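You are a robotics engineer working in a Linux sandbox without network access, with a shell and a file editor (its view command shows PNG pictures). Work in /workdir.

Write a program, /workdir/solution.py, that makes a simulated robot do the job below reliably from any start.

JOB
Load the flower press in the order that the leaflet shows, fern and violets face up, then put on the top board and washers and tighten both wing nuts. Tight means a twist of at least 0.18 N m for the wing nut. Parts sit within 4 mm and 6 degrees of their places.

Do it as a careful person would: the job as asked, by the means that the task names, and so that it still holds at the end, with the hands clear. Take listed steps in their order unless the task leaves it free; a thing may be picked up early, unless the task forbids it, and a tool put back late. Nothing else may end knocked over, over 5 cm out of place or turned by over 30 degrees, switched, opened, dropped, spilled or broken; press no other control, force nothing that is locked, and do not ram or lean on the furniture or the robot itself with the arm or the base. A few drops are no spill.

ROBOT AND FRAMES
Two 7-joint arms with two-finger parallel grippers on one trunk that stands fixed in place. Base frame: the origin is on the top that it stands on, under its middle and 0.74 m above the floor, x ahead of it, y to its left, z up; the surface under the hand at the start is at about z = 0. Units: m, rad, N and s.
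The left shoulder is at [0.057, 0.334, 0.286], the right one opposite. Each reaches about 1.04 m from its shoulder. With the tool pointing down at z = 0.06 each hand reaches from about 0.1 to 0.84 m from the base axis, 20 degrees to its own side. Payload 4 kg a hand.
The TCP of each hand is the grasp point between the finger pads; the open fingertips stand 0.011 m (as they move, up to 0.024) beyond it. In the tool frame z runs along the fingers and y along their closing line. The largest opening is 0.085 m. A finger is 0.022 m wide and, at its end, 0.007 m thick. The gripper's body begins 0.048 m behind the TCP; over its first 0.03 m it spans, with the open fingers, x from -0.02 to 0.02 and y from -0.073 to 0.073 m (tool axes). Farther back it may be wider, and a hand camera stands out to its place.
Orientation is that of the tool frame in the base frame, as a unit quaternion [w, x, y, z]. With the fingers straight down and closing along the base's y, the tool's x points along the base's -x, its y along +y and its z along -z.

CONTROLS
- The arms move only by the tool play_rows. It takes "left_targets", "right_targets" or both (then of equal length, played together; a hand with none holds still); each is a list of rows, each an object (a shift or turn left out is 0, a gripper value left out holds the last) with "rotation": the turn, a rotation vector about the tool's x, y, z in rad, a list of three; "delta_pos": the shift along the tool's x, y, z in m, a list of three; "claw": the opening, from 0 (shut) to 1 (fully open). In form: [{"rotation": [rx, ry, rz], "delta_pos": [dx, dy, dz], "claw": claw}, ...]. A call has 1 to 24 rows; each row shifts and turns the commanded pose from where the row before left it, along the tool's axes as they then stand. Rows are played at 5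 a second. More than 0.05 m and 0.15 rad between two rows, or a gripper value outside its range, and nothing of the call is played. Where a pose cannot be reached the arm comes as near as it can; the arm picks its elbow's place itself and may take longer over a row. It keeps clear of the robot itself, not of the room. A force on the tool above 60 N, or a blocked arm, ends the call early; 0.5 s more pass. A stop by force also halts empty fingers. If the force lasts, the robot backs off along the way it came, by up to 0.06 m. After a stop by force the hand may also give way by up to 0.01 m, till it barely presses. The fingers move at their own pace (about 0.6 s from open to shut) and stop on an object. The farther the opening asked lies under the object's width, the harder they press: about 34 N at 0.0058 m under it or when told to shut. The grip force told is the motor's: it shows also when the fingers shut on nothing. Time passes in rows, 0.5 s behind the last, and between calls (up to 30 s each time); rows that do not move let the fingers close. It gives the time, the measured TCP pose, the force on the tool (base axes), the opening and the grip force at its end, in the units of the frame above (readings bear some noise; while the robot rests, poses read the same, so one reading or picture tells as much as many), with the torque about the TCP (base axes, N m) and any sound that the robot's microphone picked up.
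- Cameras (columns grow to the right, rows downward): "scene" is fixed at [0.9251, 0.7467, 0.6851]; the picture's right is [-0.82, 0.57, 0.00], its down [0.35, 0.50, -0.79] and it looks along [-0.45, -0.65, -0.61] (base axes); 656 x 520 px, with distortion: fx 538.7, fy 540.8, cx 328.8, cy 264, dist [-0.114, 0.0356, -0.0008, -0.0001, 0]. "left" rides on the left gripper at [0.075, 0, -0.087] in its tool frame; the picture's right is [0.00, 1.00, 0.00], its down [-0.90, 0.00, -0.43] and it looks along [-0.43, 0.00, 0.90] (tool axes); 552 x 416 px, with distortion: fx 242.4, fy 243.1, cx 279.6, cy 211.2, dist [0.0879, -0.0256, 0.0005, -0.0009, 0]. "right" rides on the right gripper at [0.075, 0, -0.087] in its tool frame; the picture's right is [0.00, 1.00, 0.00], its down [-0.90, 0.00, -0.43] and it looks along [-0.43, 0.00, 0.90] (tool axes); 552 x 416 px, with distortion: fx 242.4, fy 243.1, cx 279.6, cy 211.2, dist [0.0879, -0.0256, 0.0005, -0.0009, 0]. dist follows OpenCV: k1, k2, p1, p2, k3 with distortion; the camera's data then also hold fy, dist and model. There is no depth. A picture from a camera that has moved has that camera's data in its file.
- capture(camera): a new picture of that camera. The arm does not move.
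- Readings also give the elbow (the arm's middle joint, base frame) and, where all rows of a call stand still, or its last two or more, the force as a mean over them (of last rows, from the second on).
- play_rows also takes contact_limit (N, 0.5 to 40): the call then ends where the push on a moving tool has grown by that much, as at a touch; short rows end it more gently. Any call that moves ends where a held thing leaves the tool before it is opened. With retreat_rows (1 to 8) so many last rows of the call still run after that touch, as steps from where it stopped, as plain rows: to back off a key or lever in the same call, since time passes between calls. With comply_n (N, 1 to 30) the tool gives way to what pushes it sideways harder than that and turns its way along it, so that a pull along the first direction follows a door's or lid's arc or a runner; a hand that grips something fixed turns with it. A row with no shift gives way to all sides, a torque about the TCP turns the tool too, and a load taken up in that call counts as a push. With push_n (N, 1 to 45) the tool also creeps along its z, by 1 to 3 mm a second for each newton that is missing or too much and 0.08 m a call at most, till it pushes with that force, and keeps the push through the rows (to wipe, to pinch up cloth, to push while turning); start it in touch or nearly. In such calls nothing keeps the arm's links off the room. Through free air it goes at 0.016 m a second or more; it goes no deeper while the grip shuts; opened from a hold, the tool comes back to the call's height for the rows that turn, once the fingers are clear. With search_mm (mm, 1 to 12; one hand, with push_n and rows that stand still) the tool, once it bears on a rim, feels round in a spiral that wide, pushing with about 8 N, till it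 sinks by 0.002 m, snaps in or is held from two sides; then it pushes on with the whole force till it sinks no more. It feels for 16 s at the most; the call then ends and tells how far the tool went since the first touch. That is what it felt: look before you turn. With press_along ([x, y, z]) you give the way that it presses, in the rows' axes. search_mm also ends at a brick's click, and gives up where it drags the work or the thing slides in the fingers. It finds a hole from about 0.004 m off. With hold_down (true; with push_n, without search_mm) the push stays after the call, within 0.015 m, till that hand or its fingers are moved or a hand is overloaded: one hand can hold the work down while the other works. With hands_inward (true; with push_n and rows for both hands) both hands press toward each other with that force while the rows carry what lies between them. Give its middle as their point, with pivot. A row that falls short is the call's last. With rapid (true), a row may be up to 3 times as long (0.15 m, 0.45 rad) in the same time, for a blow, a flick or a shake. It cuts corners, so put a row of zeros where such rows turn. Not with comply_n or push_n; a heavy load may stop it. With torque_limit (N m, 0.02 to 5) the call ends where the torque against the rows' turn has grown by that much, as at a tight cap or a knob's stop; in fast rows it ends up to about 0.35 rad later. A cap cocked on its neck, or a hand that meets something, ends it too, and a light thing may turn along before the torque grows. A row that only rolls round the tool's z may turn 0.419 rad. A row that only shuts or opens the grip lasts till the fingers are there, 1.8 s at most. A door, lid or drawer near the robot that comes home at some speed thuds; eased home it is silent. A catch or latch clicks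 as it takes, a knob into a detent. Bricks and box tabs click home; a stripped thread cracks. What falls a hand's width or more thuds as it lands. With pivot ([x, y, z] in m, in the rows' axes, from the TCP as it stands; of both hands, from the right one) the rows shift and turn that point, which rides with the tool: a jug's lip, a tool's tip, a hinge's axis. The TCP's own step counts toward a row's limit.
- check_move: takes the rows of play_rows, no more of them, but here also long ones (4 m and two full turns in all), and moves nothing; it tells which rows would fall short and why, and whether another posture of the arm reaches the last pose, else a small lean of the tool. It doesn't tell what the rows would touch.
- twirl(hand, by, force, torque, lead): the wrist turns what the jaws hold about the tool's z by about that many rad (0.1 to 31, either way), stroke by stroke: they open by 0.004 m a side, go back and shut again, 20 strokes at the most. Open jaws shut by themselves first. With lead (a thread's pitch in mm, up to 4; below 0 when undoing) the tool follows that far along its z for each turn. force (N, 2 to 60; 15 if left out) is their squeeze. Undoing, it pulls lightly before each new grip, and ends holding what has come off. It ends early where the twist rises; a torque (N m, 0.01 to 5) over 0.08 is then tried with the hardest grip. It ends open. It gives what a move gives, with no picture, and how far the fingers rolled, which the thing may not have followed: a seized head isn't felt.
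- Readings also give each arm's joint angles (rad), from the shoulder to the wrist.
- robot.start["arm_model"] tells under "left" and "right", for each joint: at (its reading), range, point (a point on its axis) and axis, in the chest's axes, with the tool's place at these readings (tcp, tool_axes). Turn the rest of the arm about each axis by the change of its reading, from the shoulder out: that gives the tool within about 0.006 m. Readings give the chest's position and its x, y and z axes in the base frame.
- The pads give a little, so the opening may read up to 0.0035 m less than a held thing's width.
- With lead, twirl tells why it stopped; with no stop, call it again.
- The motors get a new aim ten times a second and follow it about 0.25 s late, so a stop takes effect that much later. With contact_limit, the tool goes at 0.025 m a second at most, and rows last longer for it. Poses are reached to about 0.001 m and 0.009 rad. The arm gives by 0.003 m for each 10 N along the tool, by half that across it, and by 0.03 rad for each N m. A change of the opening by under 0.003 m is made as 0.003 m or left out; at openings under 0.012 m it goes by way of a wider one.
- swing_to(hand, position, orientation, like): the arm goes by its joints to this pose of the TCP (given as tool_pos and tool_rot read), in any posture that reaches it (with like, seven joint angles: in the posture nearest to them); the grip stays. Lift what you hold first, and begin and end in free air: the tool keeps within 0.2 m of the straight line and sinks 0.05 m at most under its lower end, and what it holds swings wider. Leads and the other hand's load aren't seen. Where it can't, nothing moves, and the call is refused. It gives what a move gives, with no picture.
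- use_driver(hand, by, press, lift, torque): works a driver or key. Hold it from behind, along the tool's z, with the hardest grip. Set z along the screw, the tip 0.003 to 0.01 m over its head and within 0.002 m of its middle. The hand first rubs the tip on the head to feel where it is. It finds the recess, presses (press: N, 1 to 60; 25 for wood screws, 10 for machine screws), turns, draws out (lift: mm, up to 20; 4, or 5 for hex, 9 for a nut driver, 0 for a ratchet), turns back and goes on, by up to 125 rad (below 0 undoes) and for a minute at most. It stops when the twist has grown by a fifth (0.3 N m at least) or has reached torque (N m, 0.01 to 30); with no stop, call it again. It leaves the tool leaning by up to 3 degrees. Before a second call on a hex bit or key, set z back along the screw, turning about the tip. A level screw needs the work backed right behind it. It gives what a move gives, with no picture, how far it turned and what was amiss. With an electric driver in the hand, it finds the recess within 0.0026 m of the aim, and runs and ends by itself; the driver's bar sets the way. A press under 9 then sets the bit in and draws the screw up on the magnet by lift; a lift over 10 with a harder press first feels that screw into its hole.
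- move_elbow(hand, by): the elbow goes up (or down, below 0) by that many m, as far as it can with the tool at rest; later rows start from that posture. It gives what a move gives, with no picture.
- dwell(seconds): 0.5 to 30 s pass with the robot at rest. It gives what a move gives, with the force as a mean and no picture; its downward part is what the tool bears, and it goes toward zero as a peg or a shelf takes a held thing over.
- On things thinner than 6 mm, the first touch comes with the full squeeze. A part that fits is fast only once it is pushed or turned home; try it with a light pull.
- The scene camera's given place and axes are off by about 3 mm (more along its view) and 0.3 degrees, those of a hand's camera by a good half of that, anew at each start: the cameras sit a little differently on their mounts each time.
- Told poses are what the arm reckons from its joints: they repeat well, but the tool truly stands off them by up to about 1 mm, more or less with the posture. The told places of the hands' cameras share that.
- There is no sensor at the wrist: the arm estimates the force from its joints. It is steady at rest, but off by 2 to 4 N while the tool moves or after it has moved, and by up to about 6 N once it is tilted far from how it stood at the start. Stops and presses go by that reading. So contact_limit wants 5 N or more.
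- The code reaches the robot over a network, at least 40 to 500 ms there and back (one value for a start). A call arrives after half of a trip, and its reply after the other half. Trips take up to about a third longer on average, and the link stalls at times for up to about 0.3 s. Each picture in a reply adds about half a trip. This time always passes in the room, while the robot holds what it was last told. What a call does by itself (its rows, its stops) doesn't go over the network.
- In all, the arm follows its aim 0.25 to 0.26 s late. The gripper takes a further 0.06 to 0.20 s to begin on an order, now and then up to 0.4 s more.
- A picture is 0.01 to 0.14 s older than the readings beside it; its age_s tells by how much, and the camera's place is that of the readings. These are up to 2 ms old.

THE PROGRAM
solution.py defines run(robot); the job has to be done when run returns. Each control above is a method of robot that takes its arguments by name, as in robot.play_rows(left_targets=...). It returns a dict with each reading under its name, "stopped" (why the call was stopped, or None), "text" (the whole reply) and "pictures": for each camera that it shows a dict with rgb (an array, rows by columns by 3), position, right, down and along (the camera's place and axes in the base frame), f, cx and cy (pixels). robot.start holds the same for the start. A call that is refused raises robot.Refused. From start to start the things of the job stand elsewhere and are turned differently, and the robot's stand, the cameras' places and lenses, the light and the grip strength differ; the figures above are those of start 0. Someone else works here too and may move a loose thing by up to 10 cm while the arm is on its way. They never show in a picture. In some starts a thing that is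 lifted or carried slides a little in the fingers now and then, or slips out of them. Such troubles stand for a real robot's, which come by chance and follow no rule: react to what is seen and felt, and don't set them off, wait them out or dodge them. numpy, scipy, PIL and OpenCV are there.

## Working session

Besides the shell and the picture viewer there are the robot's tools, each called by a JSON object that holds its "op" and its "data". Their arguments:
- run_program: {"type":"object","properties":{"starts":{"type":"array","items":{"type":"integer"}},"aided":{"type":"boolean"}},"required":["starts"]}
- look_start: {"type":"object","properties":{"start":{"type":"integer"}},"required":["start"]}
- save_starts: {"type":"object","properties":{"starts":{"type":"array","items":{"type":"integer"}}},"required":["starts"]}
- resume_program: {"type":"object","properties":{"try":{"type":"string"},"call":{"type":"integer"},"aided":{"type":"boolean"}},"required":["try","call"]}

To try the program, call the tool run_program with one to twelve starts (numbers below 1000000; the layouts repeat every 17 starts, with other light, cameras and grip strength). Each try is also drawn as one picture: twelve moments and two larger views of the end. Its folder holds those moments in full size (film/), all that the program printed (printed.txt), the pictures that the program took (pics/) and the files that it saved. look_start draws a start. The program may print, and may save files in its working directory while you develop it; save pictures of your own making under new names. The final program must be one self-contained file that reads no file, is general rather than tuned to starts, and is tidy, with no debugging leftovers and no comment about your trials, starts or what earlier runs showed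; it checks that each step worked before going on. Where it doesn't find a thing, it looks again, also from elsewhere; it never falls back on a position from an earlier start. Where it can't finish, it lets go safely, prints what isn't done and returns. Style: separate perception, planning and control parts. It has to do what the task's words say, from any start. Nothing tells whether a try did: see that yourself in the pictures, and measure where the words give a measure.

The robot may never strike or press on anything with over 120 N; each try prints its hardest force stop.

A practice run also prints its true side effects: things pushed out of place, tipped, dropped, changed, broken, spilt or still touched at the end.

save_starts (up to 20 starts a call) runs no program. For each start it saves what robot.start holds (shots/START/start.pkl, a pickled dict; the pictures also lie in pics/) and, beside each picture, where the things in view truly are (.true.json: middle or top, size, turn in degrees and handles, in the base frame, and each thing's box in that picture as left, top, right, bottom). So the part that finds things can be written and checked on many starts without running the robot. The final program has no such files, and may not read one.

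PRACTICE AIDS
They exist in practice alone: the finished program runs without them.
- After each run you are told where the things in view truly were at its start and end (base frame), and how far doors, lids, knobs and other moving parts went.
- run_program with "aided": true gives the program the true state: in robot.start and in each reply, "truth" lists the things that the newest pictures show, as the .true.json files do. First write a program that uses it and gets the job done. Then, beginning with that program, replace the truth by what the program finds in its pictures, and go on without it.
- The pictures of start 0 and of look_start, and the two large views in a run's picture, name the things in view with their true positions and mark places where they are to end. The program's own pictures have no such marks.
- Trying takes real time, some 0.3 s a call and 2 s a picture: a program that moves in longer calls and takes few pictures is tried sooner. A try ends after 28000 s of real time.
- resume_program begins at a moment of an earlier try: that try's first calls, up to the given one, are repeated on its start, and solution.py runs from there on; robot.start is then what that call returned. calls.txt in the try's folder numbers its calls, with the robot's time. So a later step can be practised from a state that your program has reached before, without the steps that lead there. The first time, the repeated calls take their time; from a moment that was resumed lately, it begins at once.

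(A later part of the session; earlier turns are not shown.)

```bash
cd /workdir && cat src/41_skills.py; cat dev/mock.py dev/kin.py
```

```text
# ======================================================================================
# The job: taking things and putting them on the press
# ======================================================================================

HOVER = 0.005                           # between the studs' tips and what is about to go over them
PROBES = [(0, 0), (0, 0), (1.3, 0), (-1.3, 0), (0, 1.1), (0, -1.1), (2.5, 0), (-2.5, 0)]    # mm, in tool axes


def aligned(a, b, angle):
    return np.abs([wrap(a[3] - b[3]), a[4] - b[4], a[5] - b[5]]).max() < angle


class Hands:
    """The skills: each one looks before it acts and raises Trouble when it does not work out."""

    def __init__(self, arms, layout, scout):
        self.arms, self.layout, self.scout = arms, layout, scout

    def lift(self, arm, thing, grasp):
        arm.close_on(grasp)
        arm.hold(thing, grasp.pinch)
        arm.go(raised(arm.command, 0.02), raised(arm.command, max(0.05, TRAVEL_HEIGHT - arm.command[2])))

    def take_layer(self, layer):
        """Takes the layer that is thought to lie there. Returns the arm, or None if the layer is on the stack."""
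        layout, examined = self.layout, False
        plain = layer in layout.layers
        for _ in range(5):
            layout.layers[:] = [other for other in layout.layers if other is not layer]
            if not plain and not examined:
                layer, examined = self.scout.examine_layer(layer), True
                if layout.note_if_seated(layer):
                    return None
            options = [Option(arm, [raised(grasp.pose, 0.085)], [grasp.pose], grasp.cost, grasp.opening)
                       for grasp in layer_grasps(layer, layout) for arm in self.arms]
            arm = begin(ranked(options)).arm
            view = arm.look()
            seen = recognise_box([view], layout.leaflet, layer, LYING + [0, 0, 0.004, 0, 0, 0])
            if examined and seen is None:
                raise NotThere(f"the {layer.kind} is not where it was")
            layer, plain = seen or layer, seen and seen.score > 0.8
            if not (plain or examined):
                continue
            if layer.kind in ("fern blotter", "violet blotter") and not shows_its_print(view, layer):
                raise Trouble(f"the {layer.kind} lies face down")
            for grasp in sorted(layer_grasps(layer, layout), key=lambda grasp: grasp.cost):
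                if (aligned(grasp.pose, arm.command, 0.15) and np.linalg.norm((grasp.pose - arm.command)[:2]) < 0.025
                        and arm.planner(grasp.opening).allows(grasp.pose, at_work=True)):
                    self.lift(arm, layer, grasp)
                    return arm
        raise Trouble(f"the {layer.kind} cannot be taken as it lies")

    def first_looks(self, spot):
        looks = [np.array([*(middle_of(spot) + 0.015 * UP), yaw, pitch, 0])
                 for yaw in ALL_YAWS for pitch in (0, 0.35, -0.35, 0.7)]
        return [Option(arm, pair, cost=40 * abs(look[4]) + 2 * rank, gap=0.065)
                for look in looks for arm in self.arms for rank, pair in enumerate(look_pairs(look))]

    def take_brass(self, spot, kind):
        """Takes the washer or nut that is thought to lie there. Returns the arm, or None if it is on a stud."""
        part, options = spot, self.first_looks(spot)
        for looks in range(7):
            option = begin(ranked(options))
            arm, part = option.arm, self.measure_brass(option.arm, part, option.free[1])
            if part.kind != kind:
                raise NotThere(f"this is no {kind}")
            if self.layout.note_if_seated(part):
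                self.scout.brass.remove(part)
                return None
            options, at_hand = [], []
            for grasp in brass_grasps(part, self.layout):
                work, pairs = [grasp.pose, raised(grasp.pose, 0.03)], look_pairs(grasp.pose)
                options += [Option(hand, pair, work, grasp.cost + 2 * rank, 0.065)
                            for hand in self.arms for rank, pair in enumerate(pairs)]
                if aligned(grasp.pose, arm.command, 0.2) and np.linalg.norm((pairs[0][1] - arm.command)[:3]) < 0.03:
                    at_hand.append(Option(arm, [], work, grasp.cost - 15 * (1 + looks), grasp.opening, grasp))
            best = next(ranked(options + at_hand), None)
            if best in at_hand:
                self.scout.brass.remove(part)
                if kind == "washer" and abs(part.position[2] - PEG_COLLAR) < 0.004:
                    self.layout.pegs.append(part.position + 0.004 * UP)
                self.lift(arm, part, best.detail)
                return arm
            if best is None:
                self.sweep_free(part)
                options = self.first_looks(part)
        raise Trouble(f"the {kind} cannot be taken as it lies")

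    def sweep_free(self, part):
        """Pushes a part that the fingers cannot get at to where they can."""
        option = begin(ranked([Option(arm, [raised(start, 0.06)], [start, end, raised(end, 0.07)], cost, SWEEP_GAP)
                               for cost, start, end in sweeps(part, self.layout) for arm in self.arms]))
        start, end = option.work[:2]
        option.arm.sweep(start, end)
        part.position = part.position + 0.7 * (end - start)[:3]

    def measure_brass(self, arm, guess, second_pose):
        """Looks at a brass part from here and from a second pose, and notes what it is and how it lies."""
        known = self.scout.brass
        known.remove(guess)
        expected = middle_of(guess)
        views = [arm.look()]
        spots = [spot for spot in self.scout.brass_spots(views[0], min(expected[2], BASE_SIZE[2]))
                 if spot.score > 0.2 and apart(spot, guess) < 0.13 and all(apart(spot, part) > 0.012 for part in known)]
        if spots:
            found = middle_of(min(spots, key=lambda spot: apart(spot, guess)))
            follow = shifted(second_pose, found - expected)
            if np.linalg.norm(found - expected) > 0.012 and arm.planner().allows(follow):
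                second_pose = follow
            arm.go(second_pose)
            views = [view.behind(*self.layout.fitted_spaces()) for view in (views[0], arm.look())]
            part = self.layout.settled(fit_brass(views, found), views[1].eye)
            if part.score > 0.6:
                known.append(part)
                return part
        raise NotThere("no brass part lies where one was expected")

    def hand_over(self, giver):
        """Passes a nut that is held by its foot to the other hand, which takes it by its wing tips. Returns that arm."""
        taker, hold, options = giver.other, tip_hold(giver.held), []
        for cost, pose in meeting_poses(giver.side):
            taking = next(ranked([Option(taker, [backed(pose, 0.07)], [pose], gap=NUT_SPAN + 0.014)]), None)
            if taking:
                offered = pose_for(giver.held, hold.carried_by(tool_frame(pose)))
                options.append(Option(giver, [offered, backed(offered, 0.07)], cost=cost, detail=taking))
        begin(iter([begin(ranked(options)).detail]), together=True)
        self.watch_held(giver)
        nut = giver.held.carried_by(giver.frame)
        taker.take_over(pose_for(hold, nut), NUT_SPAN)
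        taker.hold(nut, WING_TIP_HEIGHT)
        giver.let_go(0.008)
        giver.go(backed(giver.command, 0.07))
        return taker

    def watch_held(self, arm):
        """Looks at what the hand holds and follows a slide. Returns the view, and how far the thing had slid."""
        view, before = arm.look(), arm.held
        guess = before.carried_by(view.tool)
        if before.kind in LAYER_SIZE:
            thing = fit_box([view], guess, HELD)
            found = thing.score > 0.45
        else:
            washers = [corners_of(self.layout.seat("washer", self.layout.stack_top, end)) for end in (0, 1)]
            thing = follow_brass(view.behind(*washers * (before.kind == "wing nut")), guess)
            found = thing.score > 0.5
        if not found:
            raise BadGrip(f"the {before.kind} does not sit in the fingers as it should")
        arm.held = thing.seen_from(view.tool)
        return view.behind(corners_of(thing)), np.linalg.norm(corners_of(thing) - corners_of(guess), axis=1).max()

    def pose_over(self, arm, underside, end, turned):
        return pose_for(arm.held, self.layout.seat(arm.held.kind, underside, end, turned))

    def carry_to_press(self, arm, final_height, end):
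        """Measures the press and brings what the hand holds above it. Returns the turn that it will go on with."""
        for _ in range(3):
            press, options = self.layout.press, []
            for turned in np.pi / 2 * np.arange(4):
                hover, down = (self.pose_over(arm, height, end, turned) for height in (STUD_TOP + HOVER, final_height))
                if abs(wrap(hover[3] - press.yaw, np.pi)) < np.pi / 4:
                    outward = end is not None and heading(hover[3]) @ (hover[:3] - press.position) < 0
                    lookouts = cross_lookouts(press) if end is None else [press_lookout(press, hover[3])]
                    options += [Option(arm, [lookout, raised(hover, 0.025)], [hover, down],
                                       10 * outward + 6 * (rank > 1), detail=turned) for rank, lookout in enumerate(lookouts)]
            turned = begin(ranked(options)).detail
            if self.scout.measure_press(self.watch_held(arm)[0]):
                arm.travel(self.pose_over(arm, STUD_TOP + HOVER + 0.025, end, turned))
                return turned
            if self.layout.press is press:
                break
        raise Trouble("the press is not where it was")

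    def thread_on(self, arm, final_height, end, turned):
        """Lowers what the hand holds over the studs, aiming anew and feeling round if it misses, and lets go."""
        is_brass = end is not None
        for attempt, probe in enumerate(PROBES):
            arm.go(self.pose_over(arm, STUD_TOP + HOVER, end, turned))
            self.watch_held(arm)
            aside = arm.frame.axes @ [*probe, 0] / 1000
            arm.settle(shifted(self.pose_over(arm, STUD_TOP + HOVER, end, turned), aside))
            goal = shifted(self.pose_over(arm, final_height, end, turned), aside)
            if arm.lower(goal, step=0.003) > 0.002 and is_brass and arm.lower(goal, step=0.003) > 0.005 and attempt > 1:
                arm.feel_round()
            short = arm.pose[2] - goal[2]
            if self.has_gone_on(arm, short):
                arm.let_go()
                arm.go(raised(arm.command, 0.03), raised(arm.command, TRAVEL_HEIGHT - arm.command[2]))
                return
            if is_brass and short > 0.003:
                arm.note_miss()
            arm.rise(0.016 if short < 0.005 else HOVER)
        raise Trouble(f"the {arm.held.kind} does not go over the studs")

    def has_gone_on(self, arm, short):
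        """Whether the held thing is over the studs, now that the hand is this much short of its goal."""
        if arm.held.kind in LAYER_SIZE:
            return short < 0.005
        view, slide = self.watch_held(arm)
        if arm.held.kind == "washer":
            return slide < 0.004 and short < 0.005
        return slide < 0.004 and (short < 0.002 or short < 0.007 and stud_in_bore(view, arm.held.carried_by(view.tool)))

    def release_height(self, arm):
        """As low over the stack as the underside of a held thing gets without the fingertips touching."""
        overhang = fingertip_depth(arm.gap) - corners_of(arm.held)[:, 2].max()
        return self.layout.stack_top + 0.001 + (0.0 if arm.held.kind == "top board" else max(overhang, 0.0))

    def place_layer(self, arm):
        turned = self.carry_to_press(arm, self.release_height(arm), None)
        self.thread_on(arm, self.release_height(arm), None, turned)

    def place_brass(self, arm, end):
        is_nut = arm.held.kind == "wing nut"
        final_height = STUD_TOP - FREE_RUN - 0.002 if is_nut else self.release_height(arm)
        turned = self.carry_to_press(arm, final_height, end)
        self.scout.pinpoint_stud(self.watch_held(arm)[0], end, is_nut)
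        self.thread_on(arm, final_height, end, turned)

    def seen_on_stud(self, views, kind, end):
        """The washer or the nut on a stud, if these views show it there; else None."""
        layout = self.layout
        if kind == "washer":
            guesses = [layout.seat(kind, layout.stack_top, end)]
        else:
            guesses = [layout.seat(kind, height, end, turned) for turned in ALL_YAWS[:12]
                       for height in (STUD_TOP - FREE_RUN - 0.001, layout.stack_top + WASHER_THICKNESS)]
        patches = [Patch(view, middle_of(guesses[0])) for view in views]
        guess = max(guesses, key=lambda guess: sum(patch.support(guess) for patch in patches))
        part = refine_brass(patches, guess, np.array([0.002, 0.002, 0.002, 0, 0, 0.2 * (kind != "washer")]))
        wings = part.to_world([[(side * out, 0, up) for out, up in (WING_OUTLINE[2:5] * 0.9)] for side in (1, -1)])
        has_wings = kind == "washer" or patches[0].evidence_at(wings).mean(axis=1).min() > -0.2
        return part if part.score > 0.45 and has_wings and apart(part, guess) < 0.006 else None

    def put_aside(self, arm):
        """Sets what the hand holds down on a rack; a nut upright, or so that the next grasp can do that."""
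        with suppress(BadGrip):
            self.watch_held(arm)
        others = [part.position for part in self.scout.brass]
        ways = (nut_set_downs(arm.held, arm.gap, self.layout, others) if arm.held.kind == "wing nut"
                else flat_set_downs(arm.held, self.layout, others))
        self.set_down(arm, begin(ranked([Option(arm, [raised(pose, 0.06)], [pose], cost) for cost, pose in ways])).work[0])

    def set_down(self, arm, pose):
        arm.go(raised(pose, 0.02))
        arm.lower(raised(pose, -0.001), step=0.002)
        thing = arm.held.carried_by(arm.frame)
        (self.layout.layers if thing.kind in LAYER_SIZE else self.scout.brass).append(thing)
        arm.let_go()
        arm.go(raised(arm.command, 0.03), raised(arm.command, 0.07))

    def steady_press(self, holder, end):
        """Sets the fingers close on both sides of the top board, at the far end from this stud, so it cannot turn."""
        layout = self.layout
        for _ in range(3):
            stud = studs_of(layout.press)[end]
            options = [Option(holder, [press_lookout(layout.press, grasp.pose[3])], [raised(grasp.pose, 0.05), grasp.pose],
                              grasp.cost, grasp.opening, index)
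                       for index, grasp in enumerate(holding_grasps(layout, stud))]
            sweep = turning_sweep(holder.other.side, stud)
            options = [option for option in ranked(options)
                       if next(ranked([Option(holder, [], option.work[1:], gap=option.gap)], keep_off=sweep), None)]
            index = begin(iter(options)).detail
            if self.scout.measure_press(holder.look()):
                grasp = holding_grasps(layout, studs_of(layout.press)[end])[index]
                holder.travel(raised(grasp.pose, 0.05))
                holder.straddle(grasp)
                holder.set_gap(grasp.width + 0.005)
                return
        raise Trouble("the press does not stay in its place")

    def measure_nut_on_stud(self, worker, end):
        above = studs_of(self.layout.press)[end] + 0.02 * UP
        options = [Option(worker, pair, cost=6 * rank, gap=0.06) for yaw in ALL_YAWS[::2]
                   for rank, pair in enumerate(look_pairs(np.array([*above, yaw, 0, 0])))]
        second_pose = begin(ranked(options, together=True), together=True).free[1]
        views = [worker.look()]
        worker.go(second_pose)
        nut = self.seen_on_stud(views + [worker.look()], "wing nut", end)
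        if nut is None:
            raise NotThere("the wing nut is not on its stud")
        return nut

    def tighten_nut(self, worker, end):
        nut = self.measure_nut_on_stud(worker, end)
        strokes = nut_strokes(nut, self.layout.stack_top + WASHER_THICKNESS, worker.side)
        option = begin(ranked([Option(worker, [raised(first, 0.04)], stroke, cost, NUT_GAP, first)
                               for cost, first, stroke in strokes], together=True), together=True)
        worker.straddle(Grasp(option.detail, 2 * HUB_RADIUS, NUT_GAP))
        worker.turn_tight(option.detail[3] - option.work[-1][3] - FEELING_TURN)
        worker.let_go()
        worker.rise(0.06)
"""Kinematic stand-in for the robot with true perception: exercises planning only. usage: mock.py layouts seeds [-v]"""
exec(open('/workdir/dev/env.py').read()); exec(open('/workdir/dev/kin.py').read())
import io,contextlib,traceback
V='-v' in sys.argv; W={}
def say(*a):
    if V: print(f"{W['t']:6.1f}",*a)
def P6(p): return f"{p[:3]*1000}{np.degrees(p[3:])}"
class Refused(Exception): pass
class Robot:
    Refused=Refused
    def __init__(s,st):
        s.K={a:Kin(st['arm_model'][a]) for a in SIDES}; s.q={a:np.array(st[a+'_joint angles']) for a in SIDES}
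        s.cmd={a:s.K[a].fk(s.q[a])[:2] for a in SIDES}; s.gap={a:0.085 for a in SIDES}; s.grip={a:None for a in SIDES}; s.start=s.reply()
    def reply(s,stopped=None):
        r=dict(stopped=stopped,text='',time_s=W['t'])
        for a in SIDES:
            x,R,Pt,_=s.K[a].fk(s.q[a]); qq=Rotation.from_matrix(R).as_quat()
            r.update({a+'_tool_pos':x,a+'_tool_rot':[qq[3],*qq[:3]],a+'_finger_gap':s.gap[a],a+'_finger_force':20.*bool(s.grip[a]),a+'_joint angles':s.q[a].tolist(),a+'_elbow':Pt[3],a+'_wrist_torque':[0,0,0.]})
        return r
    def balls(s,a,q):
        x,R,Pt,_=s.K[a].fk(q); h=hand_spheres(s.gap[a]); root=shoulder(SIDES[a]); wr=x-HAND_LENGTH*R[:,2]
        pts=np.vstack([x+h[:,:3]@R.T,np.linspace(wr,Pt[3],8),np.linspace(Pt[3],root,10),np.linspace(root,root*[1,1,0],7)])
        return pts,np.r_[h[:,3],np.full(25,0.046)]
    def run_rows(s,a,rows,real):
        p,R=s.cmd[a]; q=s.q[a]; o='left' if a=='right' else 'right'; op,orad=s.balls(o,s.q[o])
        for i,row in enumerate(rows):
            d=np.array(row.get('delta_pos',[0,0,0.])); r=np.array(row.get('rotation',[0,0,0.]))
            if real:
                W['t']+=0.2
                assert np.linalg.norm(d)<=0.05 and (np.linalg.norm(r)<=0.15 or not d.any() and not r[:2].any() and abs(r[2])<0.419)
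                if 'claw' in row and (not s.grip[a] or row['claw']*0.085>s.gap[a]): s.gap[a]=max(row['claw']*0.085,W.get('hub',0))
            if not d.any() and not r.any(): continue
            n=int(np.ceil(max(np.linalg.norm(d)/0.03,np.linalg.norm(r)/0.1,1e-3))); p0,R0=p,R
            for k in range(1,n+1):
                p,R=p0+R0@d*k/n,R0@turn(r*k/n); q1=s.K[a].ik(q,p,R); x,Rr,*_=s.K[a].fk(q1); why=None
                pts,rad=s.balls(a,q1)
                if np.linalg.norm(x-p)>0.005 or np.linalg.norm(cv2.Rodrigues(R@Rr.T)[0])>0.03: why=f'out of reach {q1}'
                elif (np.linalg.norm(pts[:,None]-op,axis=2)-rad[:,None]-orad).min()<0.008: why='meets the other arm'
                elif (capsule_distance(pts,np.array([-.01,0,0]),np.array([-.1,0,.9]),0.03)-rad).min()<0.005: why='meets the pole'
                if why:
                    if real: s.q[a]=q; s.cmd[a]=s.K[a].fk(q)[:2]
                    return why
                q=q1
                if real:
                    c=(leaflet_distance(pts[:-7],W['leaflet'])-rad[:-7]).min()
                    if c<0.004: W['notes'].add(f'LEAFLET {a} {c*1000:.0f}'[:12]); say('LEAFLET',c,np.argmin(leaflet_distance(pts[:-7],W['leaflet'])-rad[:-7]),x)
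                    W['ymax']=max(W['ymax'],(np.abs(pts[:,1])+rad)[pts[:,2]-rad<0.28].max())
                    if abs(q[0])>2.2 and abs(q[2])>2.2: W['notes'].add('flip'+a[0])
            if real and s.grip[a] and W['slip'] and x[2]>0.1 and W['rng'].random()<W['slip'] and np.hypot(x[0]-0.45,x[1])<0.35 and not all(s.grip.values()):
                s.q[a]=q; s.cmd[a]=(p,R); drop(s,a); return 'the held thing left the tool'
        if real: s.q[a]=q; s.cmd[a]=(p,R)
    def play_rows(s,**k):
        a='left' if 'left_targets' in k else 'right'; W['t']+=0.8; assert 0<len(k[a+'_targets'])<=24
        why=s.run_rows(a,k[a+'_targets'],True)
        if why: say('   STOP',a,why)
        return s.reply(why)
    def check_move(s,**k):
        a='left' if 'left_targets' in k else 'right'; W['t']+=0.3; rows=k[a+'_targets']; assert len(rows)<=24; W['checks']+=1
        if sum(np.linalg.norm(r['delta_pos']) for r in rows)>4 or sum(np.linalg.norm(r['rotation']) for r in rows)>4*np.pi: raise Refused('too long')
        why=s.run_rows(a,rows,False)
        if why: say('   check',a,why)
        return dict(text=why or 'every row is in reach')
    def move_elbow(s,hand,by):
        K=s.K[hand]; q=s.q[hand]; z0=K.fk(q)[2][3,2]; W['t']+=2
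        for _ in range(60):
            x,R,Pt,A=K.fk(q); n=np.linalg.svd(np.vstack([np.cross(A,x-Pt).T,A.T]))[2][-1]
            c=max((K.ik(np.clip(q+sg*0.06*n,*K.lim.T),*s.cmd[hand]) for sg in (1,-1)),key=lambda c:K.fk(c)[2][3,2])
            if K.fk(c)[2][3,2]<=Pt[3,2]+1e-5 or Pt[3,2]>z0+by: break
            q=c
        s.q[hand]=q; say('   elbow',hand,by,q); return s.reply()
    def swing_to(s,hand,position,orientation,like):
        w,*v=orientation; s.cmd[hand]=(np.array(position),Rotation.from_quat([*v,w]).as_matrix()); old=s.q[hand]
        s.q[hand]=s.K[hand].ik(np.array(like),*s.cmd[hand],60); W['t']+=3; say('   swing',hand,old,s.q[hand]); W['swings']+=1; return s.reply()
    def dwell(s,seconds): W['t']+=seconds+0.3; return s.reply()
    def capture(s,camera): W['t']+=0.6; return dict(pictures={camera:camera})
class View:
    def __init__(s,cam):
        s.tool=None; s.eye=np.array([0.92,0.75,0.68]); s.along=unit(np.array([-.45,-.65,-.61]))
        if cam!='scene':
            s.tool=Body(*W['robot'].K[cam].fk(W['robot'].q[cam])[:2]); s.eye=s.tool.to_world(CAMERA_OFFSET); s.along=s.tool.axes@CAMERA_AXIS
    def behind(s,*a): return s
    def shows(s,p): return unit(p-s.eye)@s.along>0.75
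def cp(b,score=1.0): return Body(b.position.copy(),b.axes.copy(),b.kind,score)
def lay(t,flat=False):
    L=Layout(press=W['press'],racks=W['racks'],stack=W['stack'])
    if t.kind=='wing nut' and (t.tilt>SELF_RIGHTING or flat):
        t.axes=Rotation.from_euler('ZXY',[np.arctan2(t.axes[1,0],t.axes[0,0]),np.pi/2*(1 if np.cross(t.axes[:,0],t.axes[:,2])[2]<0 else -1),0]).as_matrix()
    else: t.axes=turn_z(t.yaw)
    c=corners_of(t); h=L.ground_height(c if t.kind not in LAYER_SIZE else t.to_world([(x,y,0) for x in np.linspace(-.08,.08,30) for y in (-.02,0,.02)]))
    t.position=t.position+(h.max()-c[:,2].min())*UP
def drop(r,a):
    t=r.grip[a]; r.grip[a]=None; x,R=r.cmd[a]; rng=W['rng']
    for k in range(100):
        t.position=x+rng.normal(0,0.03+0.001*k,3); t.axes=turn_z(rng.uniform(0,7)); big=t.kind in LAYER_SIZE
        pts=corners_of(t)*[1,1,0]
        if leaflet_distance(pts,W['leaflet']).min()>0.015 and box_distance(np.linspace(pts[0],pts[-1],9),W['press'],[.098,.038,.05]).min()>0.03*big+0.012 and all(apart(t,o)>0.07 for o in W['loose']): break
    lay(t,rng.random()<0.7); W['loose'].append(t); say('DROP',F(t)); W['notes'].add('drop')
def nearest(p,kinds,d=0.14):
    c=[t for t in W['loose'] if t.kind in kinds and np.linalg.norm((t.position-p)[:2])<d]
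    return min(c,key=lambda t:np.linalg.norm(t.position-p)) if c else None
def seen(p,kinds,d=0.14): t=nearest(p,kinds,d); return t and cp(t)
def look(s): s.robot.capture(s.name); return View(s.name)
Arm.look=look
def survey(s):
    next(s.overviews()); L=s.layout; L.press=cp(W['press']); L.leaflet=W['leaflet']; L.racks=[cp(r) for r in W['racks']]; L.floor=0; L.layers[:]=[cp(t) for t in W['loose'] if t.kind in LAYER_SIZE]
    return ['vent card','fern blotter','cover blotter','vent card','violet blotter','cover blotter','vent card','top board']
Scout.survey=survey
def recognise_box(views,leaflet,guess,*a): return cp(W['press']) if guess.kind=='press base' else seen(guess.position,[guess.kind])
def fit_mount(*a): return np.full(6,1e-9)
def fit_box(v,g,*a,**k): return cp(g)
def shows_its_print(*a): return True
def find_boxes(view,leaflet,kind,*a): return [cp(t) for t in W['loose'] if t.kind==kind and view.shows(t.position)]
def find_fallen(v,l,g): return seen(g.position,[g.kind])
def fit_brass(v,p): return seen(p,BRASS_MIDDLE)
Scout.measure_press=lambda s,v: True
Scout.pinpoint_stud=lambda *a: None
def note_stacked(s,v,kind):
    ok=len(W['stack'])>len(s.layout.stack); s.layout.stack+=[kind]*ok; return ok
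Scout.note_stacked=note_stacked
Scout.brass_spots=lambda s,v,h=0: [Lead(middle_of(t)-BRASS_MIDDLE[t.kind],np.eye(3),t.kind,1.0) for t in W['loose'] if t.kind in BRASS_MIDDLE and v.shows(t.position)]
Hands.watch_held=lambda s,a:(a.look(),0.0)
Hands.has_gone_on=lambda *a: True
def seen_on_stud(s,views,kind,end):
    if (kind,end) in W['fitted']: return s.layout.seat(kind,s.layout.stack_top+(kind!='washer')*(0.002 if end in W['tight'] else 0.008),end,W['rng'].uniform(0,3))
Hands.seen_on_stud=seen_on_stud
def shut(s,width,**k):
    r=s.robot; W['t']+=3; t=r.grip[s.other.name] or nearest(s.frame.to_world([0,0,0.02]),[k for k in [*LAYER_SIZE,*BRASS_MIDDLE] if (k in LAYER_SIZE)==(width>0.04)],0.09)
    if t in W['loose']: W['loose'].remove(t)
    r.grip[s.name]=t; r.gap[s.name]=width if t else 0; s.readings.update(r.reply()); say('shut',s.name,F(t),P6(s.pose),r.q[s.name])
    if k: W['notes'].add('feel')
Arm.shut=shut
_let=Arm.let_go
def let_go(s,*a):
    r=s.robot; t=r.grip[s.name]; r.grip[s.name]=None
    if t and s.held and not r.grip[s.other.name]:
        b=s.held.carried_by(s.frame); t.position,t.axes=b.position,b.axes; ends=[e for e in (0,1) if np.linalg.norm((studs_of(W['press'])[e]-b.position)[:2])<0.004]
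        if t.kind in LAYER_SIZE and apart(t,W['press'])<0.004: W['stack'].append(t.kind)
        elif t.kind not in LAYER_SIZE and ends: W['fitted'].append((t.kind,ends[0]))
        else: lay(t); W['loose'].append(t)
        say('let go',s.name,F(t),P6(s.pose))
    _let(s,*a)
Arm.let_go=let_go
def turn_tight(s,first):
    last=s.command[3]-first; W['hub']=0.0137
    for k in range(3):
        if k and s.spin(-np.pi,NUT_GAP) or s.spin(s.command[3]-last+FEELING_TURN*(k==2),0.0): W['hub']=0; raise Trouble('stroke stopped')
    W['hub']=0; W['t']+=90; W['tight'].append(int(np.argmin(np.linalg.norm(studs_of(W['press'])-s.pose[:3],axis=1)))); say('tight',s.name)
Arm.turn_tight=turn_tight
_begin=begin
def begin(*a,**k):
    who=sys._getframe(1).f_code.co_name
    try: o=_begin(*a,**k)
    except NoWay: say('!! begin',who); W['notes'].add('NoWay:'+who); raise
    say('begin',who,o.arm.name,P6(o.free[0]),f'c{o.cost:.0f}',o.arm.robot.q[o.arm.name]); return o
def trial(s,seed):
    rng=np.random.default_rng(100*s+seed); st=pickle.load(open(f'/workdir/shots/{s+17*(seed%2)}/start.pkl','rb')); T=truth(s); W.clear()
    W.update(t=0.,rng=rng,notes=set(),stack=[],fitted=[],tight=[],loose=[],checks=0,swings=0,ymax=0,slip=0.02*(seed>=100))
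    L=LAYS[s]; W.update(press=cp(L.press),racks=L.racks,leaflet=L.leaflet)
    if seed: W['press']=W['press'].moved([*rng.normal(0,0.004,2),0],[0,0,rng.normal(0,0.04)])
    for t in T:
        c=np.array(t['centre']); y=np.radians(t['yaw'])
        if t['name'] in LAYER_SIZE: W['loose'].append(Body.level(*c[:2],RAIL_TOP+LAYER_SIZE[t['name']][2],y,t['name']))
        elif t['name']=='washer': W['loose'].append(Body.level(*c[:2],PEG_COLLAR,0,'washer'))
        elif t['name']=='wing nut':
            b=Body.level(*c[:2],0.006,y+(c[2]<0.0155)*(rng.uniform(0,7) if seed else 0),'wing nut'); lay(b,c[2]<0.0155); W['loose'].append(b)
    r=W['robot']=Robot(st); out=io.StringIO(); t0=time.process_time()
    with contextlib.redirect_stdout(sys.stdout if V else out):
        try: run(r)
        except Exception: traceback.print_exc(file=sys.stdout)
    lines=out.getvalue().strip().split('\n'); ok=len(set(W['tight']))==2
    print(s,seed,'ok ' if ok else 'BAD',f"t{W['t']:.0f} cpu{time.process_time()-t0:.0f} chk{W['checks']} sw{W['swings']} y{W['ymax']:.2f}",sorted(W['notes']),[l[:60] for l in dict.fromkeys(lines) if not l.startswith(('Done','Giving')) and 'slipped' not in l][-4:],flush=True)
try: LAYS={k:Layout(press=Body(*a),leaflet=Body(*b),racks=[Body(*r) for r in c]) for k,(a,b,c) in pickle.load(open('/workdir/dev/lays.pkl','rb')).items()}
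except FileNotFoundError:
    MV=View; exec(open('/workdir/src/10_perception.py').read().split('# Perception: the leaflet')[0]); u=lambda b:(b.position,b.axes,b.kind)
    pickle.dump({s:(u(L.press),u(L.leaflet),[u(r) for r in L.racks]) for s in range(17) for L in [layout_of(s)]},open('/workdir/dev/lays.pkl','wb')); sys.exit()
for seed in eval(sys.argv[2]):
    for s in eval(sys.argv[1]): trial(s,seed)
class Kin:
    def __init__(s,m):
        s.at=np.array(m['at']); s.P=np.array(m['point'])+[0,0,0.2857]; s.A=unit(np.array(m['axis'])); s.tcp=np.array(m['tcp'])+[0,0,0.2857]
        s.R=Rotation.from_matrix(np.array(m['tool_axes']).T).as_matrix(); s.lim=np.array(m['range'])
    def fk(s,q):
        R=np.eye(3); t=np.zeros(3); P=[];A=[]
        for i in range(7):
            P.append(R@s.P[i]+t); A.append(R@s.A[i])
            r=turn(s.A[i]*(q[i]-s.at[i])); t=t+R@(s.P[i]-r@s.P[i]); R=R@r
        return R@s.tcp+t,R@s.R,np.array(P),np.array(A)
    def ik(s,q,p,R,n=6,W=np.ones(7)):
        q=q.copy()
        for _ in range(n):
            x,r,P,A=s.fk(q); e=np.r_[p-x,cv2.Rodrigues(R@r.T)[0].ravel()]
            if np.abs(e).max()<1e-4: break
            J=np.vstack([np.cross(A,x-P).T,A.T]); w=W.copy()
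            for _ in range(3):
                d=w*(J.T@np.linalg.solve((J*w)@J.T+2e-5*np.eye(6),e)); d*=min(1,0.25/np.abs(d).max())
                out=(q+d<s.lim[:,0])|(q+d>s.lim[:,1])
                if not out.any(): break
                w[out]=0
            q=np.clip(q+d,s.lim[:,0],s.lim[:,1])
        return q
```

```bash
cd /workdir && cat dev/trace.py dev/env.py dev/ed.py dev/build.sh dev/lint.py dev/mkstate.py
```

```text
# ---- dev tracing ----
import pickle, time, traceback, functools
np.set_printoptions(precision=1, suppress=True, linewidth=220)
W0=time.time(); LOG=[]; OUT=open('trace.txt','w'); G={}
def T(*a):
    print(f"{G['rd'].get('time_s',0):6.1f} w{time.time()-W0:5.0f}",*a,file=OUT,flush=True)
def fmt(x):
    if isinstance(x,Body): return f"<{x.kind} {x.position*1000} y{np.degrees(x.yaw):.1f} t{np.degrees(x.tilt):.1f} r{np.degrees(np.arcsin(np.clip(x.axes[2,0],-1,1))):.0f} s{x.score:.2f}>"
    if isinstance(x,Arm): return x.name
    if isinstance(x,View): return f"V{getattr(x,'idx','')}"
    if isinstance(x,Option): return f"Opt({x.arm.name} {fmt(x.free[0])} c{x.cost:.0f})"
    if isinstance(x,Grasp): return f"Grasp({fmt(x.pose)} feel={x.feel} c{x.cost:.0f})"
    if isinstance(x,np.ndarray) and x.shape==(6,): return f"{x[:3]*1000}{np.degrees(x[3:])}"
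    if isinstance(x,(float,np.floating)): return f"{x:.4f}"
    if isinstance(x,(tuple,list)): return '('+','.join(fmt(i) for i in x)+')'
    if callable(x) or hasattr(x,'__next__'): return '..'
    return str(x)
def traced(owner,name,extra=None,args=True):
    f=globals()[name] if owner is None else getattr(owner,name)
    @functools.wraps(f)
    def g(*a,**k):
        A=' '.join(fmt(x) for x in a if not isinstance(x,(Hands,Scout,Job))) if args else ''
        try: r=f(*a,**k)
        except Trouble as e:
            T('!!',name,A,type(e).__name__,e); raise
        T(name,A,'->',fmt(r),extra(*a) if extra else ''); return r
    if owner is None: globals()[name]=g
    else: setattr(owner,name,g)
class Spy:
    def __init__(s,r): s.r=r; s.start=r.start; s.Refused=getattr(r,'Refused',Exception)
    def __getattr__(s,n):
        def f(**k):
            r=getattr(s.r,n)(**k)
            if n=='capture':
                LOG.append((k['camera'],r,{a:b for a,b in G['rd'].items() if a not in('pictures','truth','text','arm_model')}))
            elif n=='check_move':
                if 'every row' not in r['text']: T('   check:',r['text'][:200].replace('\n',' '))
            elif n=='dwell': pass
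            elif n!='play_rows' or 'search_mm' in k: T('   ',n,r.get('stopped'),r['text'][:r['text'].find('time_s')][:500].replace('\n',' '))
            elif r.get('stopped') and 'as much as was asked' not in r['stopped']: T('    stop',r['stopped'][:150])
            G['calls']=G.get('calls',0)+1
            if 'microphone' in r['text'] or 'sound' in r['text'] or 'heard' in r['text']: T('    SOUND',[l for l in r['text'].split('\n') if 'sound' in l or 'heard' in l])
            return r
        return f
_look=Arm.look
def look(self):
    v=_look(self); v.idx=len(LOG)-1
    LOG[-1]+=(dict(mount=self.mount.copy(),gap=self.gap,tool=(v.tool.position,v.tool.axes),held=self.held and (self.held.position,self.held.axes,self.held.kind),press=(self.layout.press.position,self.layout.press.axes) if self.layout.press else None,stack=list(self.layout.stack)),)
    return v
Arm.look=look
def TRACE():
    traced(None,'begin',lambda *a:'',False)
    traced(Arm,'settle',lambda s,p:'err '+fmt(s.pose-s.near(p)))
    traced(Arm,'lower',lambda s,p,*a:'err '+fmt(s.pose-s.near(p))+' F'+str(s.reading('wrist_force')))
    traced(Arm,'shut',lambda s,w,**k:f"gap {s.gap} F {s.reading('finger_force')} {fmt(s.pose)}"); traced(Arm,'sweep'); traced(Arm,'turn_tight',lambda s,*a:fmt(s.pose));  traced(Arm,'take_over'); traced(Arm,'hold',lambda s,*a:fmt(s.held)); traced(Arm,'feel_round',lambda s:fmt(s.pose)+' F'+str(s.reading('wrist_force')))
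    traced(Arm,'close_on',lambda s,g:f"gap {s.gap} F {s.reading('finger_force')} J {np.array(s.reading('joint angles'))}")
    traced(Scout,'survey',lambda s:fmt([s.layout.leaflet,s.layout.press,*s.layout.racks])+str(len(s.layout.layers)))
    traced(Scout,'calibrate',lambda s,a:str(a.mount*1000))
    traced(Scout,'measure_press',lambda s,v:fmt(s.layout.press))
    traced(Scout,'search_press'); traced(Scout,'examine_layer'); traced(None,'find_fallen'); traced(None,'stud_in_bore'); traced(Arm,'note_miss',lambda s:fmt(s.held)); traced(Arm,'twist'); traced(Arm,'spin',lambda s,*a:f"{fmt(s.pose)} gap {s.gap} Tz {s.reading('wrist_torque')[2]} F {s.reading('wrist_force')} j7 {s.reading('joint angles')[6]}"); traced(Scout,'brass_spots'); traced(Scout,'note_stacked'); traced(Scout,'pinpoint_stud',lambda s,*a:fmt(s.layout.press)); 
    for n in ('measure_nut_on_stud','has_gone_on','measure_brass','seen_on_stud','put_aside','set_down','hand_over'): traced(Hands,n)
    traced(Hands,'watch_held',lambda s,a:fmt(a.held)+f" p{np.degrees(upright_pitch(a.held)):.1f}")
    traced(Hands,'lift',lambda s,a,*_:fmt(a.held),False)
    for n in ('load_layer','put_on_stud','tighten'): traced(Job,n,lambda *a:'======')
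def plain(x):
    if isinstance(x,Body): return ('B',x.position.tolist(),x.axes.tolist(),x.kind,float(x.score))
    if isinstance(x,np.ndarray): return ('A',x.tolist())
    if isinstance(x,list): return [plain(i) for i in x]
    return x
def unplain(x):
    if isinstance(x,tuple): return Body(np.array(x[1]),np.array(x[2]),x[3],x[4]) if x[0]=='B' else np.array(x[1])
    if isinstance(x,list): return [unplain(i) for i in x]
    return x
def state(job):
    return dict(layout={k:plain(v) for k,v in vars(job.layout).items()},brass=plain(job.scout.brass),
                arms=[{k:plain(getattr(a,k)) for k in ('offset','command','mount','held','parked')} for a in job.arms])
def restore(job,s):
    for k,v in s['layout'].items(): setattr(job.layout,k,unplain(v))
    job.scout.brass=unplain(s['brass'])
    for a,d in zip(job.arms,s['arms']):
        for k,v in d.items(): setattr(a,k,unplain(v))
STATES={}
_persist=Job.persist
def persist(self,step,*a):
    STATES[G.get('calls',0)]=state(self); T('@call',G.get('calls',0),step.__name__,*a); return _persist(self,step,*a)
Job.persist=persist
_init=Job.__init__
def init(self,robot):
    _init(self,robot); G['rd']=self.arms[0].readings; G['job']=self
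Job.__init__=init
_run=run
def run(robot):
    G['rd']={}; TRACE(); t0=time.process_time()
    try: (G.get('main') or _run)(Spy(robot))
    except Exception: traceback.print_exc(file=OUT); print(traceback.format_exc()[-200:])
    finally:
        print('robot time',G['rd'].get('time_s'),'cpu',round(time.process_time()-t0),'pics',len(LOG)); OUT.flush()
        pickle.dump(LOG,open('log.pkl','wb')); pickle.dump(STATES,open('states.pkl','wb'))
import glob,sys,pickle,time
sys.path.insert(0,'/workdir/dev')
exec(''.join(open(f).read() for f in sorted(glob.glob('/workdir/src/*.py'))))
from sheet import tile
from truth import truth
np.set_printoptions(precision=2,suppress=True,linewidth=200)
def hand_view(pic,gap=0.085):
    v=View(pic); v.gap=gap
    m=Body(CAMERA_OFFSET,np.column_stack([[0,1,0],unit(np.array([-0.9017,0,-0.4324])),unit(np.array([-0.4324,0,0.9017]))]))
    ax=v.camera.axes@m.axes.T; v.tool=Body(v.camera.position-ax@CAMERA_OFFSET,ax); return v
def draw_box(im,view,b,col=(0,255,0),k=1):
    pts,_=box_outline(b.kind,b.to_local(view.eye))
    for p in view.project(b.to_world(pts)): cv2.circle(im,tuple(((p+0.5)*k-0.5).round().astype(int).tolist()),1,col,-1)
_L={}
def load(run):
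    if run not in _L: _L[run]=pickle.load(open(f'/workdir/runs/{run}/log.pkl','rb'))
    return _L[run]
def lv(run,i):
    e=load(run)[i]; cam=e[0]; v=View(e[1]['pictures'][cam])
    if cam=='scene': v.info={}; v.truth=e[1].get('truth'); return v
    d=e[3]; v.tool=Body(*d['tool']); v.camera=v.camera.moved(d['mount'][:3],d['mount'][3:])
    v=v.behind(*(v.tool.to_world(p) for p in finger_parts(d['gap']))); v.info=d; v.rd=e[2]; v.truth=e[1].get('truth'); v.cam=cam
    v.held=Body(*d['held']) if d['held'] else None
    v.press=Body(*d['press'],'press base') if d['press'] else None
    return v
def up(v,k=2): return cv2.resize(np.clip(v.rgb,0,255).astype(np.uint8),None,fx=k,fy=k,interpolation=cv2.INTER_CUBIC)
def save(im,name='dev/a.png'): cv2.imwrite('/workdir/'+name,im[...,::-1])
def F(x): return f"<{x.kind} {np.round(x.position*1000,1)} y{np.degrees(x.yaw):.1f} t{np.degrees(x.tilt):.1f} s{x.score:.2f}>" if x is not None else 'None'
def tr(v,name): return [t for t in (v.truth or []) if t['name']==name]
def show_edges(v,body,reach=0.006,k=2):
    im=up(v,k); im[cv2.resize(v.hidden,im.shape[1::-1],interpolation=cv2.INTER_NEAREST)>0,2]=200
    e=find_edges(v,body,reach); draw_box(im,v,body,k=k)
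    if e:
        for p,w in zip(e.pixels,e.weights): cv2.circle(im,tuple(((p+0.5)*k-0.5).round().astype(int).tolist()),2,(255,int(255*(1-w)),0),-1)
    return im
def crop(v,parts,centre=None,half=0.03,n=300):
    c=v.project(centre if centre is not None else middle_of(parts[0])); s=v.pixel_size(centre if centre is not None else middle_of(parts[0])); z=n/(2*half/s)
    pix=c+ (np.stack(np.meshgrid(*[np.arange(n)]*2),-1)-n/2)/z
    im=cv2.remap(np.clip(v.rgb,0,255).astype(np.uint8),pix[...,0].astype(np.float32),pix[...,1].astype(np.float32),cv2.INTER_CUBIC)
    im=np.clip(255*(im/255.)**0.7,0,255).astype(np.uint8)
    for part,col in zip(parts,[(0,255,0),(0,255,255),(255,0,255)]):
        for piece in BRASS_SHAPES[part.kind]:
            q=((v.project(part.to_world(piece))-c)*z+n/2).astype(np.float32)
            cv2.polylines(im,[np.int32(cv2.convexHull(q)*16)],True,col,1,cv2.LINE_AA,4)
    return im
def layout_of(s,stack=True):
    T=truth(s); L=Layout()
    t=[t for t in T if 'base' in t['name']][0]; L.press=Body.level(*t['centre'][:2],0.02,np.radians(t['yaw']),'press base')
    st=pickle.load(open(f'/workdir/shots/{s}/start.pkl','rb')); v=View(st['pictures']['scene']); L.leaflet=find_leaflet(v)
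    for t in T:
        if 'rack' in t['name']:
            r=Body.level(*t['centre'][:2],RACK_SIZE[2],np.radians(t['yaw']),'rack')
            if sum(r.to_local(q['centre'])[0] for q in T if q['name'] in LAYER_SIZE and np.linalg.norm(r.position-q['centre'])<0.17)<0: r.axes=r.axes@turn_z(np.pi)
            L.racks.append(r)
    if stack: L.stack=['vent card','fern blotter','cover blotter','vent card','violet blotter','cover blotter','vent card','top board']
    return L
def sub(path,old,new,count=1):
    s=open(path).read(); assert s.count(old)>=1,(path,old[:60]); open(path,'w').write(s.replace(old,new,count))
def between(path,a,b,new):
    s=open(path).read(); i=s.index(a); j=s.index(b,i+1) if b else len(s); open(path,'w').write(s[:i]+new+s[j:])
C,P,B,PL,GR,CT,SC,SK,JB=('/workdir/src/'+n+'.py' for n in '00_common 10_perception 11_brass 20_planning 21_grasps 30_control 40_scout 41_skills 42_job'.split())
TR='/workdir/dev/trace.py'
#!/bin/bash
# usage: dev/build.sh extra files... (appended after the src parts)
cd /workdir; cat src/*.py "$@" > solution.py; python3 -m py_compile solution.py && wc -l solution.py
import ast,builtins,glob,re
src=''.join(open(f).read() for f in sorted(glob.glob('/workdir/src/*.py'))); t=ast.parse(src)
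store={n.id for n in ast.walk(t) if isinstance(n,ast.Name) and isinstance(n.ctx,ast.Store)}
fn={n.name for n in ast.walk(t) if isinstance(n,(ast.FunctionDef,ast.ClassDef))}
defs=store|fn|{n.name for n in ast.walk(t) if isinstance(n,ast.ExceptHandler)}|{a.arg for a in ast.walk(t) if isinstance(a,ast.arg)}
imps={(a.asname or a.name) for n in ast.walk(t) if isinstance(n,(ast.Import,ast.ImportFrom)) for a in n.names}
load={n.id for n in ast.walk(t) if isinstance(n,ast.Name) and isinstance(n.ctx,ast.Load)}
attrs={n.attr for n in ast.walk(t) if isinstance(n,ast.Attribute) and isinstance(n.ctx,ast.Load)}
sattrs={n.attr for n in ast.walk(t) if isinstance(n,ast.Attribute) and isinstance(n.ctx,ast.Store)}
print('undefined',load-defs-imps-set(dir(builtins))); print('unused',(store|fn|imps)-load-attrs-{'_','run','__init__'})
own={n.attr for n in ast.walk(t) if isinstance(n,ast.Attribute) and ast.unparse(n.value).split('.')[-1] in('self','arm','scout','hands','layout','worker','holder','other','view','planner')}
print('unknown attrs',own-fn-sattrs-store); print('long lines',sum(len(l)>120 for l in src.split('\n')))
import pickle,sys
S=pickle.load(open(f'/workdir/runs/{sys.argv[1]}/states.pkl','rb'))
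open('/workdir/dev/state.py','w').write('\nSTATE='+repr(S[int(sys.argv[2])]).replace('np.float64','float').replace('np.True_','True').replace('np.False_','False')+'\n')
```

```bash
cd /workdir && export OMP_NUM_THREADS=1 OPENBLAS_NUM_THREADS=1 && (python3 dev/mock.py "range(0,17,2)" [0] > /tmp/m0.txt 2>&1 & python3 dev/mock.py "range(1,17,2)" [0] > /tmp/m1.txt 2>&1; wait; cat /tmp/m0.txt /tmp/m1.txt)
```

```text
0 0 BAD t526 cpu7 chk139 sw0 y0.55 ['NoWay:examine_layer', 'NoWay:take_layer'] ['Trouble: the next part is nowhere to be seen or out of reach']
2 0 BAD t958 cpu74 chk138 sw0 y0.46 [] ['Trouble: the washer cannot be taken as it lies.']
4 0 BAD t739 cpu18 chk96 sw0 y0.61 [] ['Trouble: the hand did not get hold of what the other one off']
6 0 BAD t13 cpu0 chk2 sw0 y0.38 ['NoWay:calibrate'] ['Trouble: no arm can get there.']
8 0 BAD t686 cpu16 chk88 sw0 y0.51 [] ['Trouble: the hand did not get hold of what the other one off']
10 0 BAD t485 cpu11 chk200 sw0 y0.46 ['NoWay:hand_over', 'NoWay:put_aside', 'feel', 'flipl'] ['Trouble: the hand did not get hold of what the other one off', 'Trouble: no arm can get there.']
12 0 BAD t228 cpu2 chk28 sw0 y0.54 ['NoWay:carry_to_press'] ['Trouble: no arm can get there.']
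14 0 BAD t13 cpu0 chk2 sw0 y0.38 ['NoWay:calibrate'] ['Trouble: no arm can get there.']
16 0 BAD t648 cpu8 chk135 sw0 y0.58 [] ['Trouble: the next part is nowhere to be seen or out of reach']
1 0 BAD t625 cpu9 chk182 sw0 y0.55 ['NoWay:take_layer', 'flipl', 'flipr'] ['Trouble: the next part is nowhere to be seen or out of reach']
3 0 BAD t13 cpu0 chk2 sw0 y0.38 ['NoWay:calibrate'] ['Trouble: no arm can get there.']
5 0 BAD t481 cpu8 chk162 sw0 y0.50 ['NoWay:take_layer', 'flipl'] ['Trouble: the next part is nowhere to be seen or out of reach']
7 0 BAD t674 cpu14 chk83 sw0 y0.54 [] ['Trouble: the hand did not get hold of what the other one off']
9 0 BAD t1176 cpu80 chk149 sw0 y0.59 [] ['Trouble: the wing nut cannot be taken as it lies.']
11 0 BAD t519 cpu7 chk113 sw0 y0.48 ['NoWay:examine_layer', 'NoWay:take_layer'] ['Trouble: the next part is nowhere to be seen or out of reach']
13 0 BAD t695 cpu15 chk89 sw0 y0.51 ['feel'] ['Trouble: the hand did not get hold of what the other one off']
15 0 BAD t825 cpu23 chk115 sw0 y0.61 ['LEAFLET righ', 'NoWay:take_layer', 'feel', 'flipr'] ['Trouble: the next part is nowhere to be seen or out of reach', 'Trouble: the hand did not get hold of what the other one off']
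```

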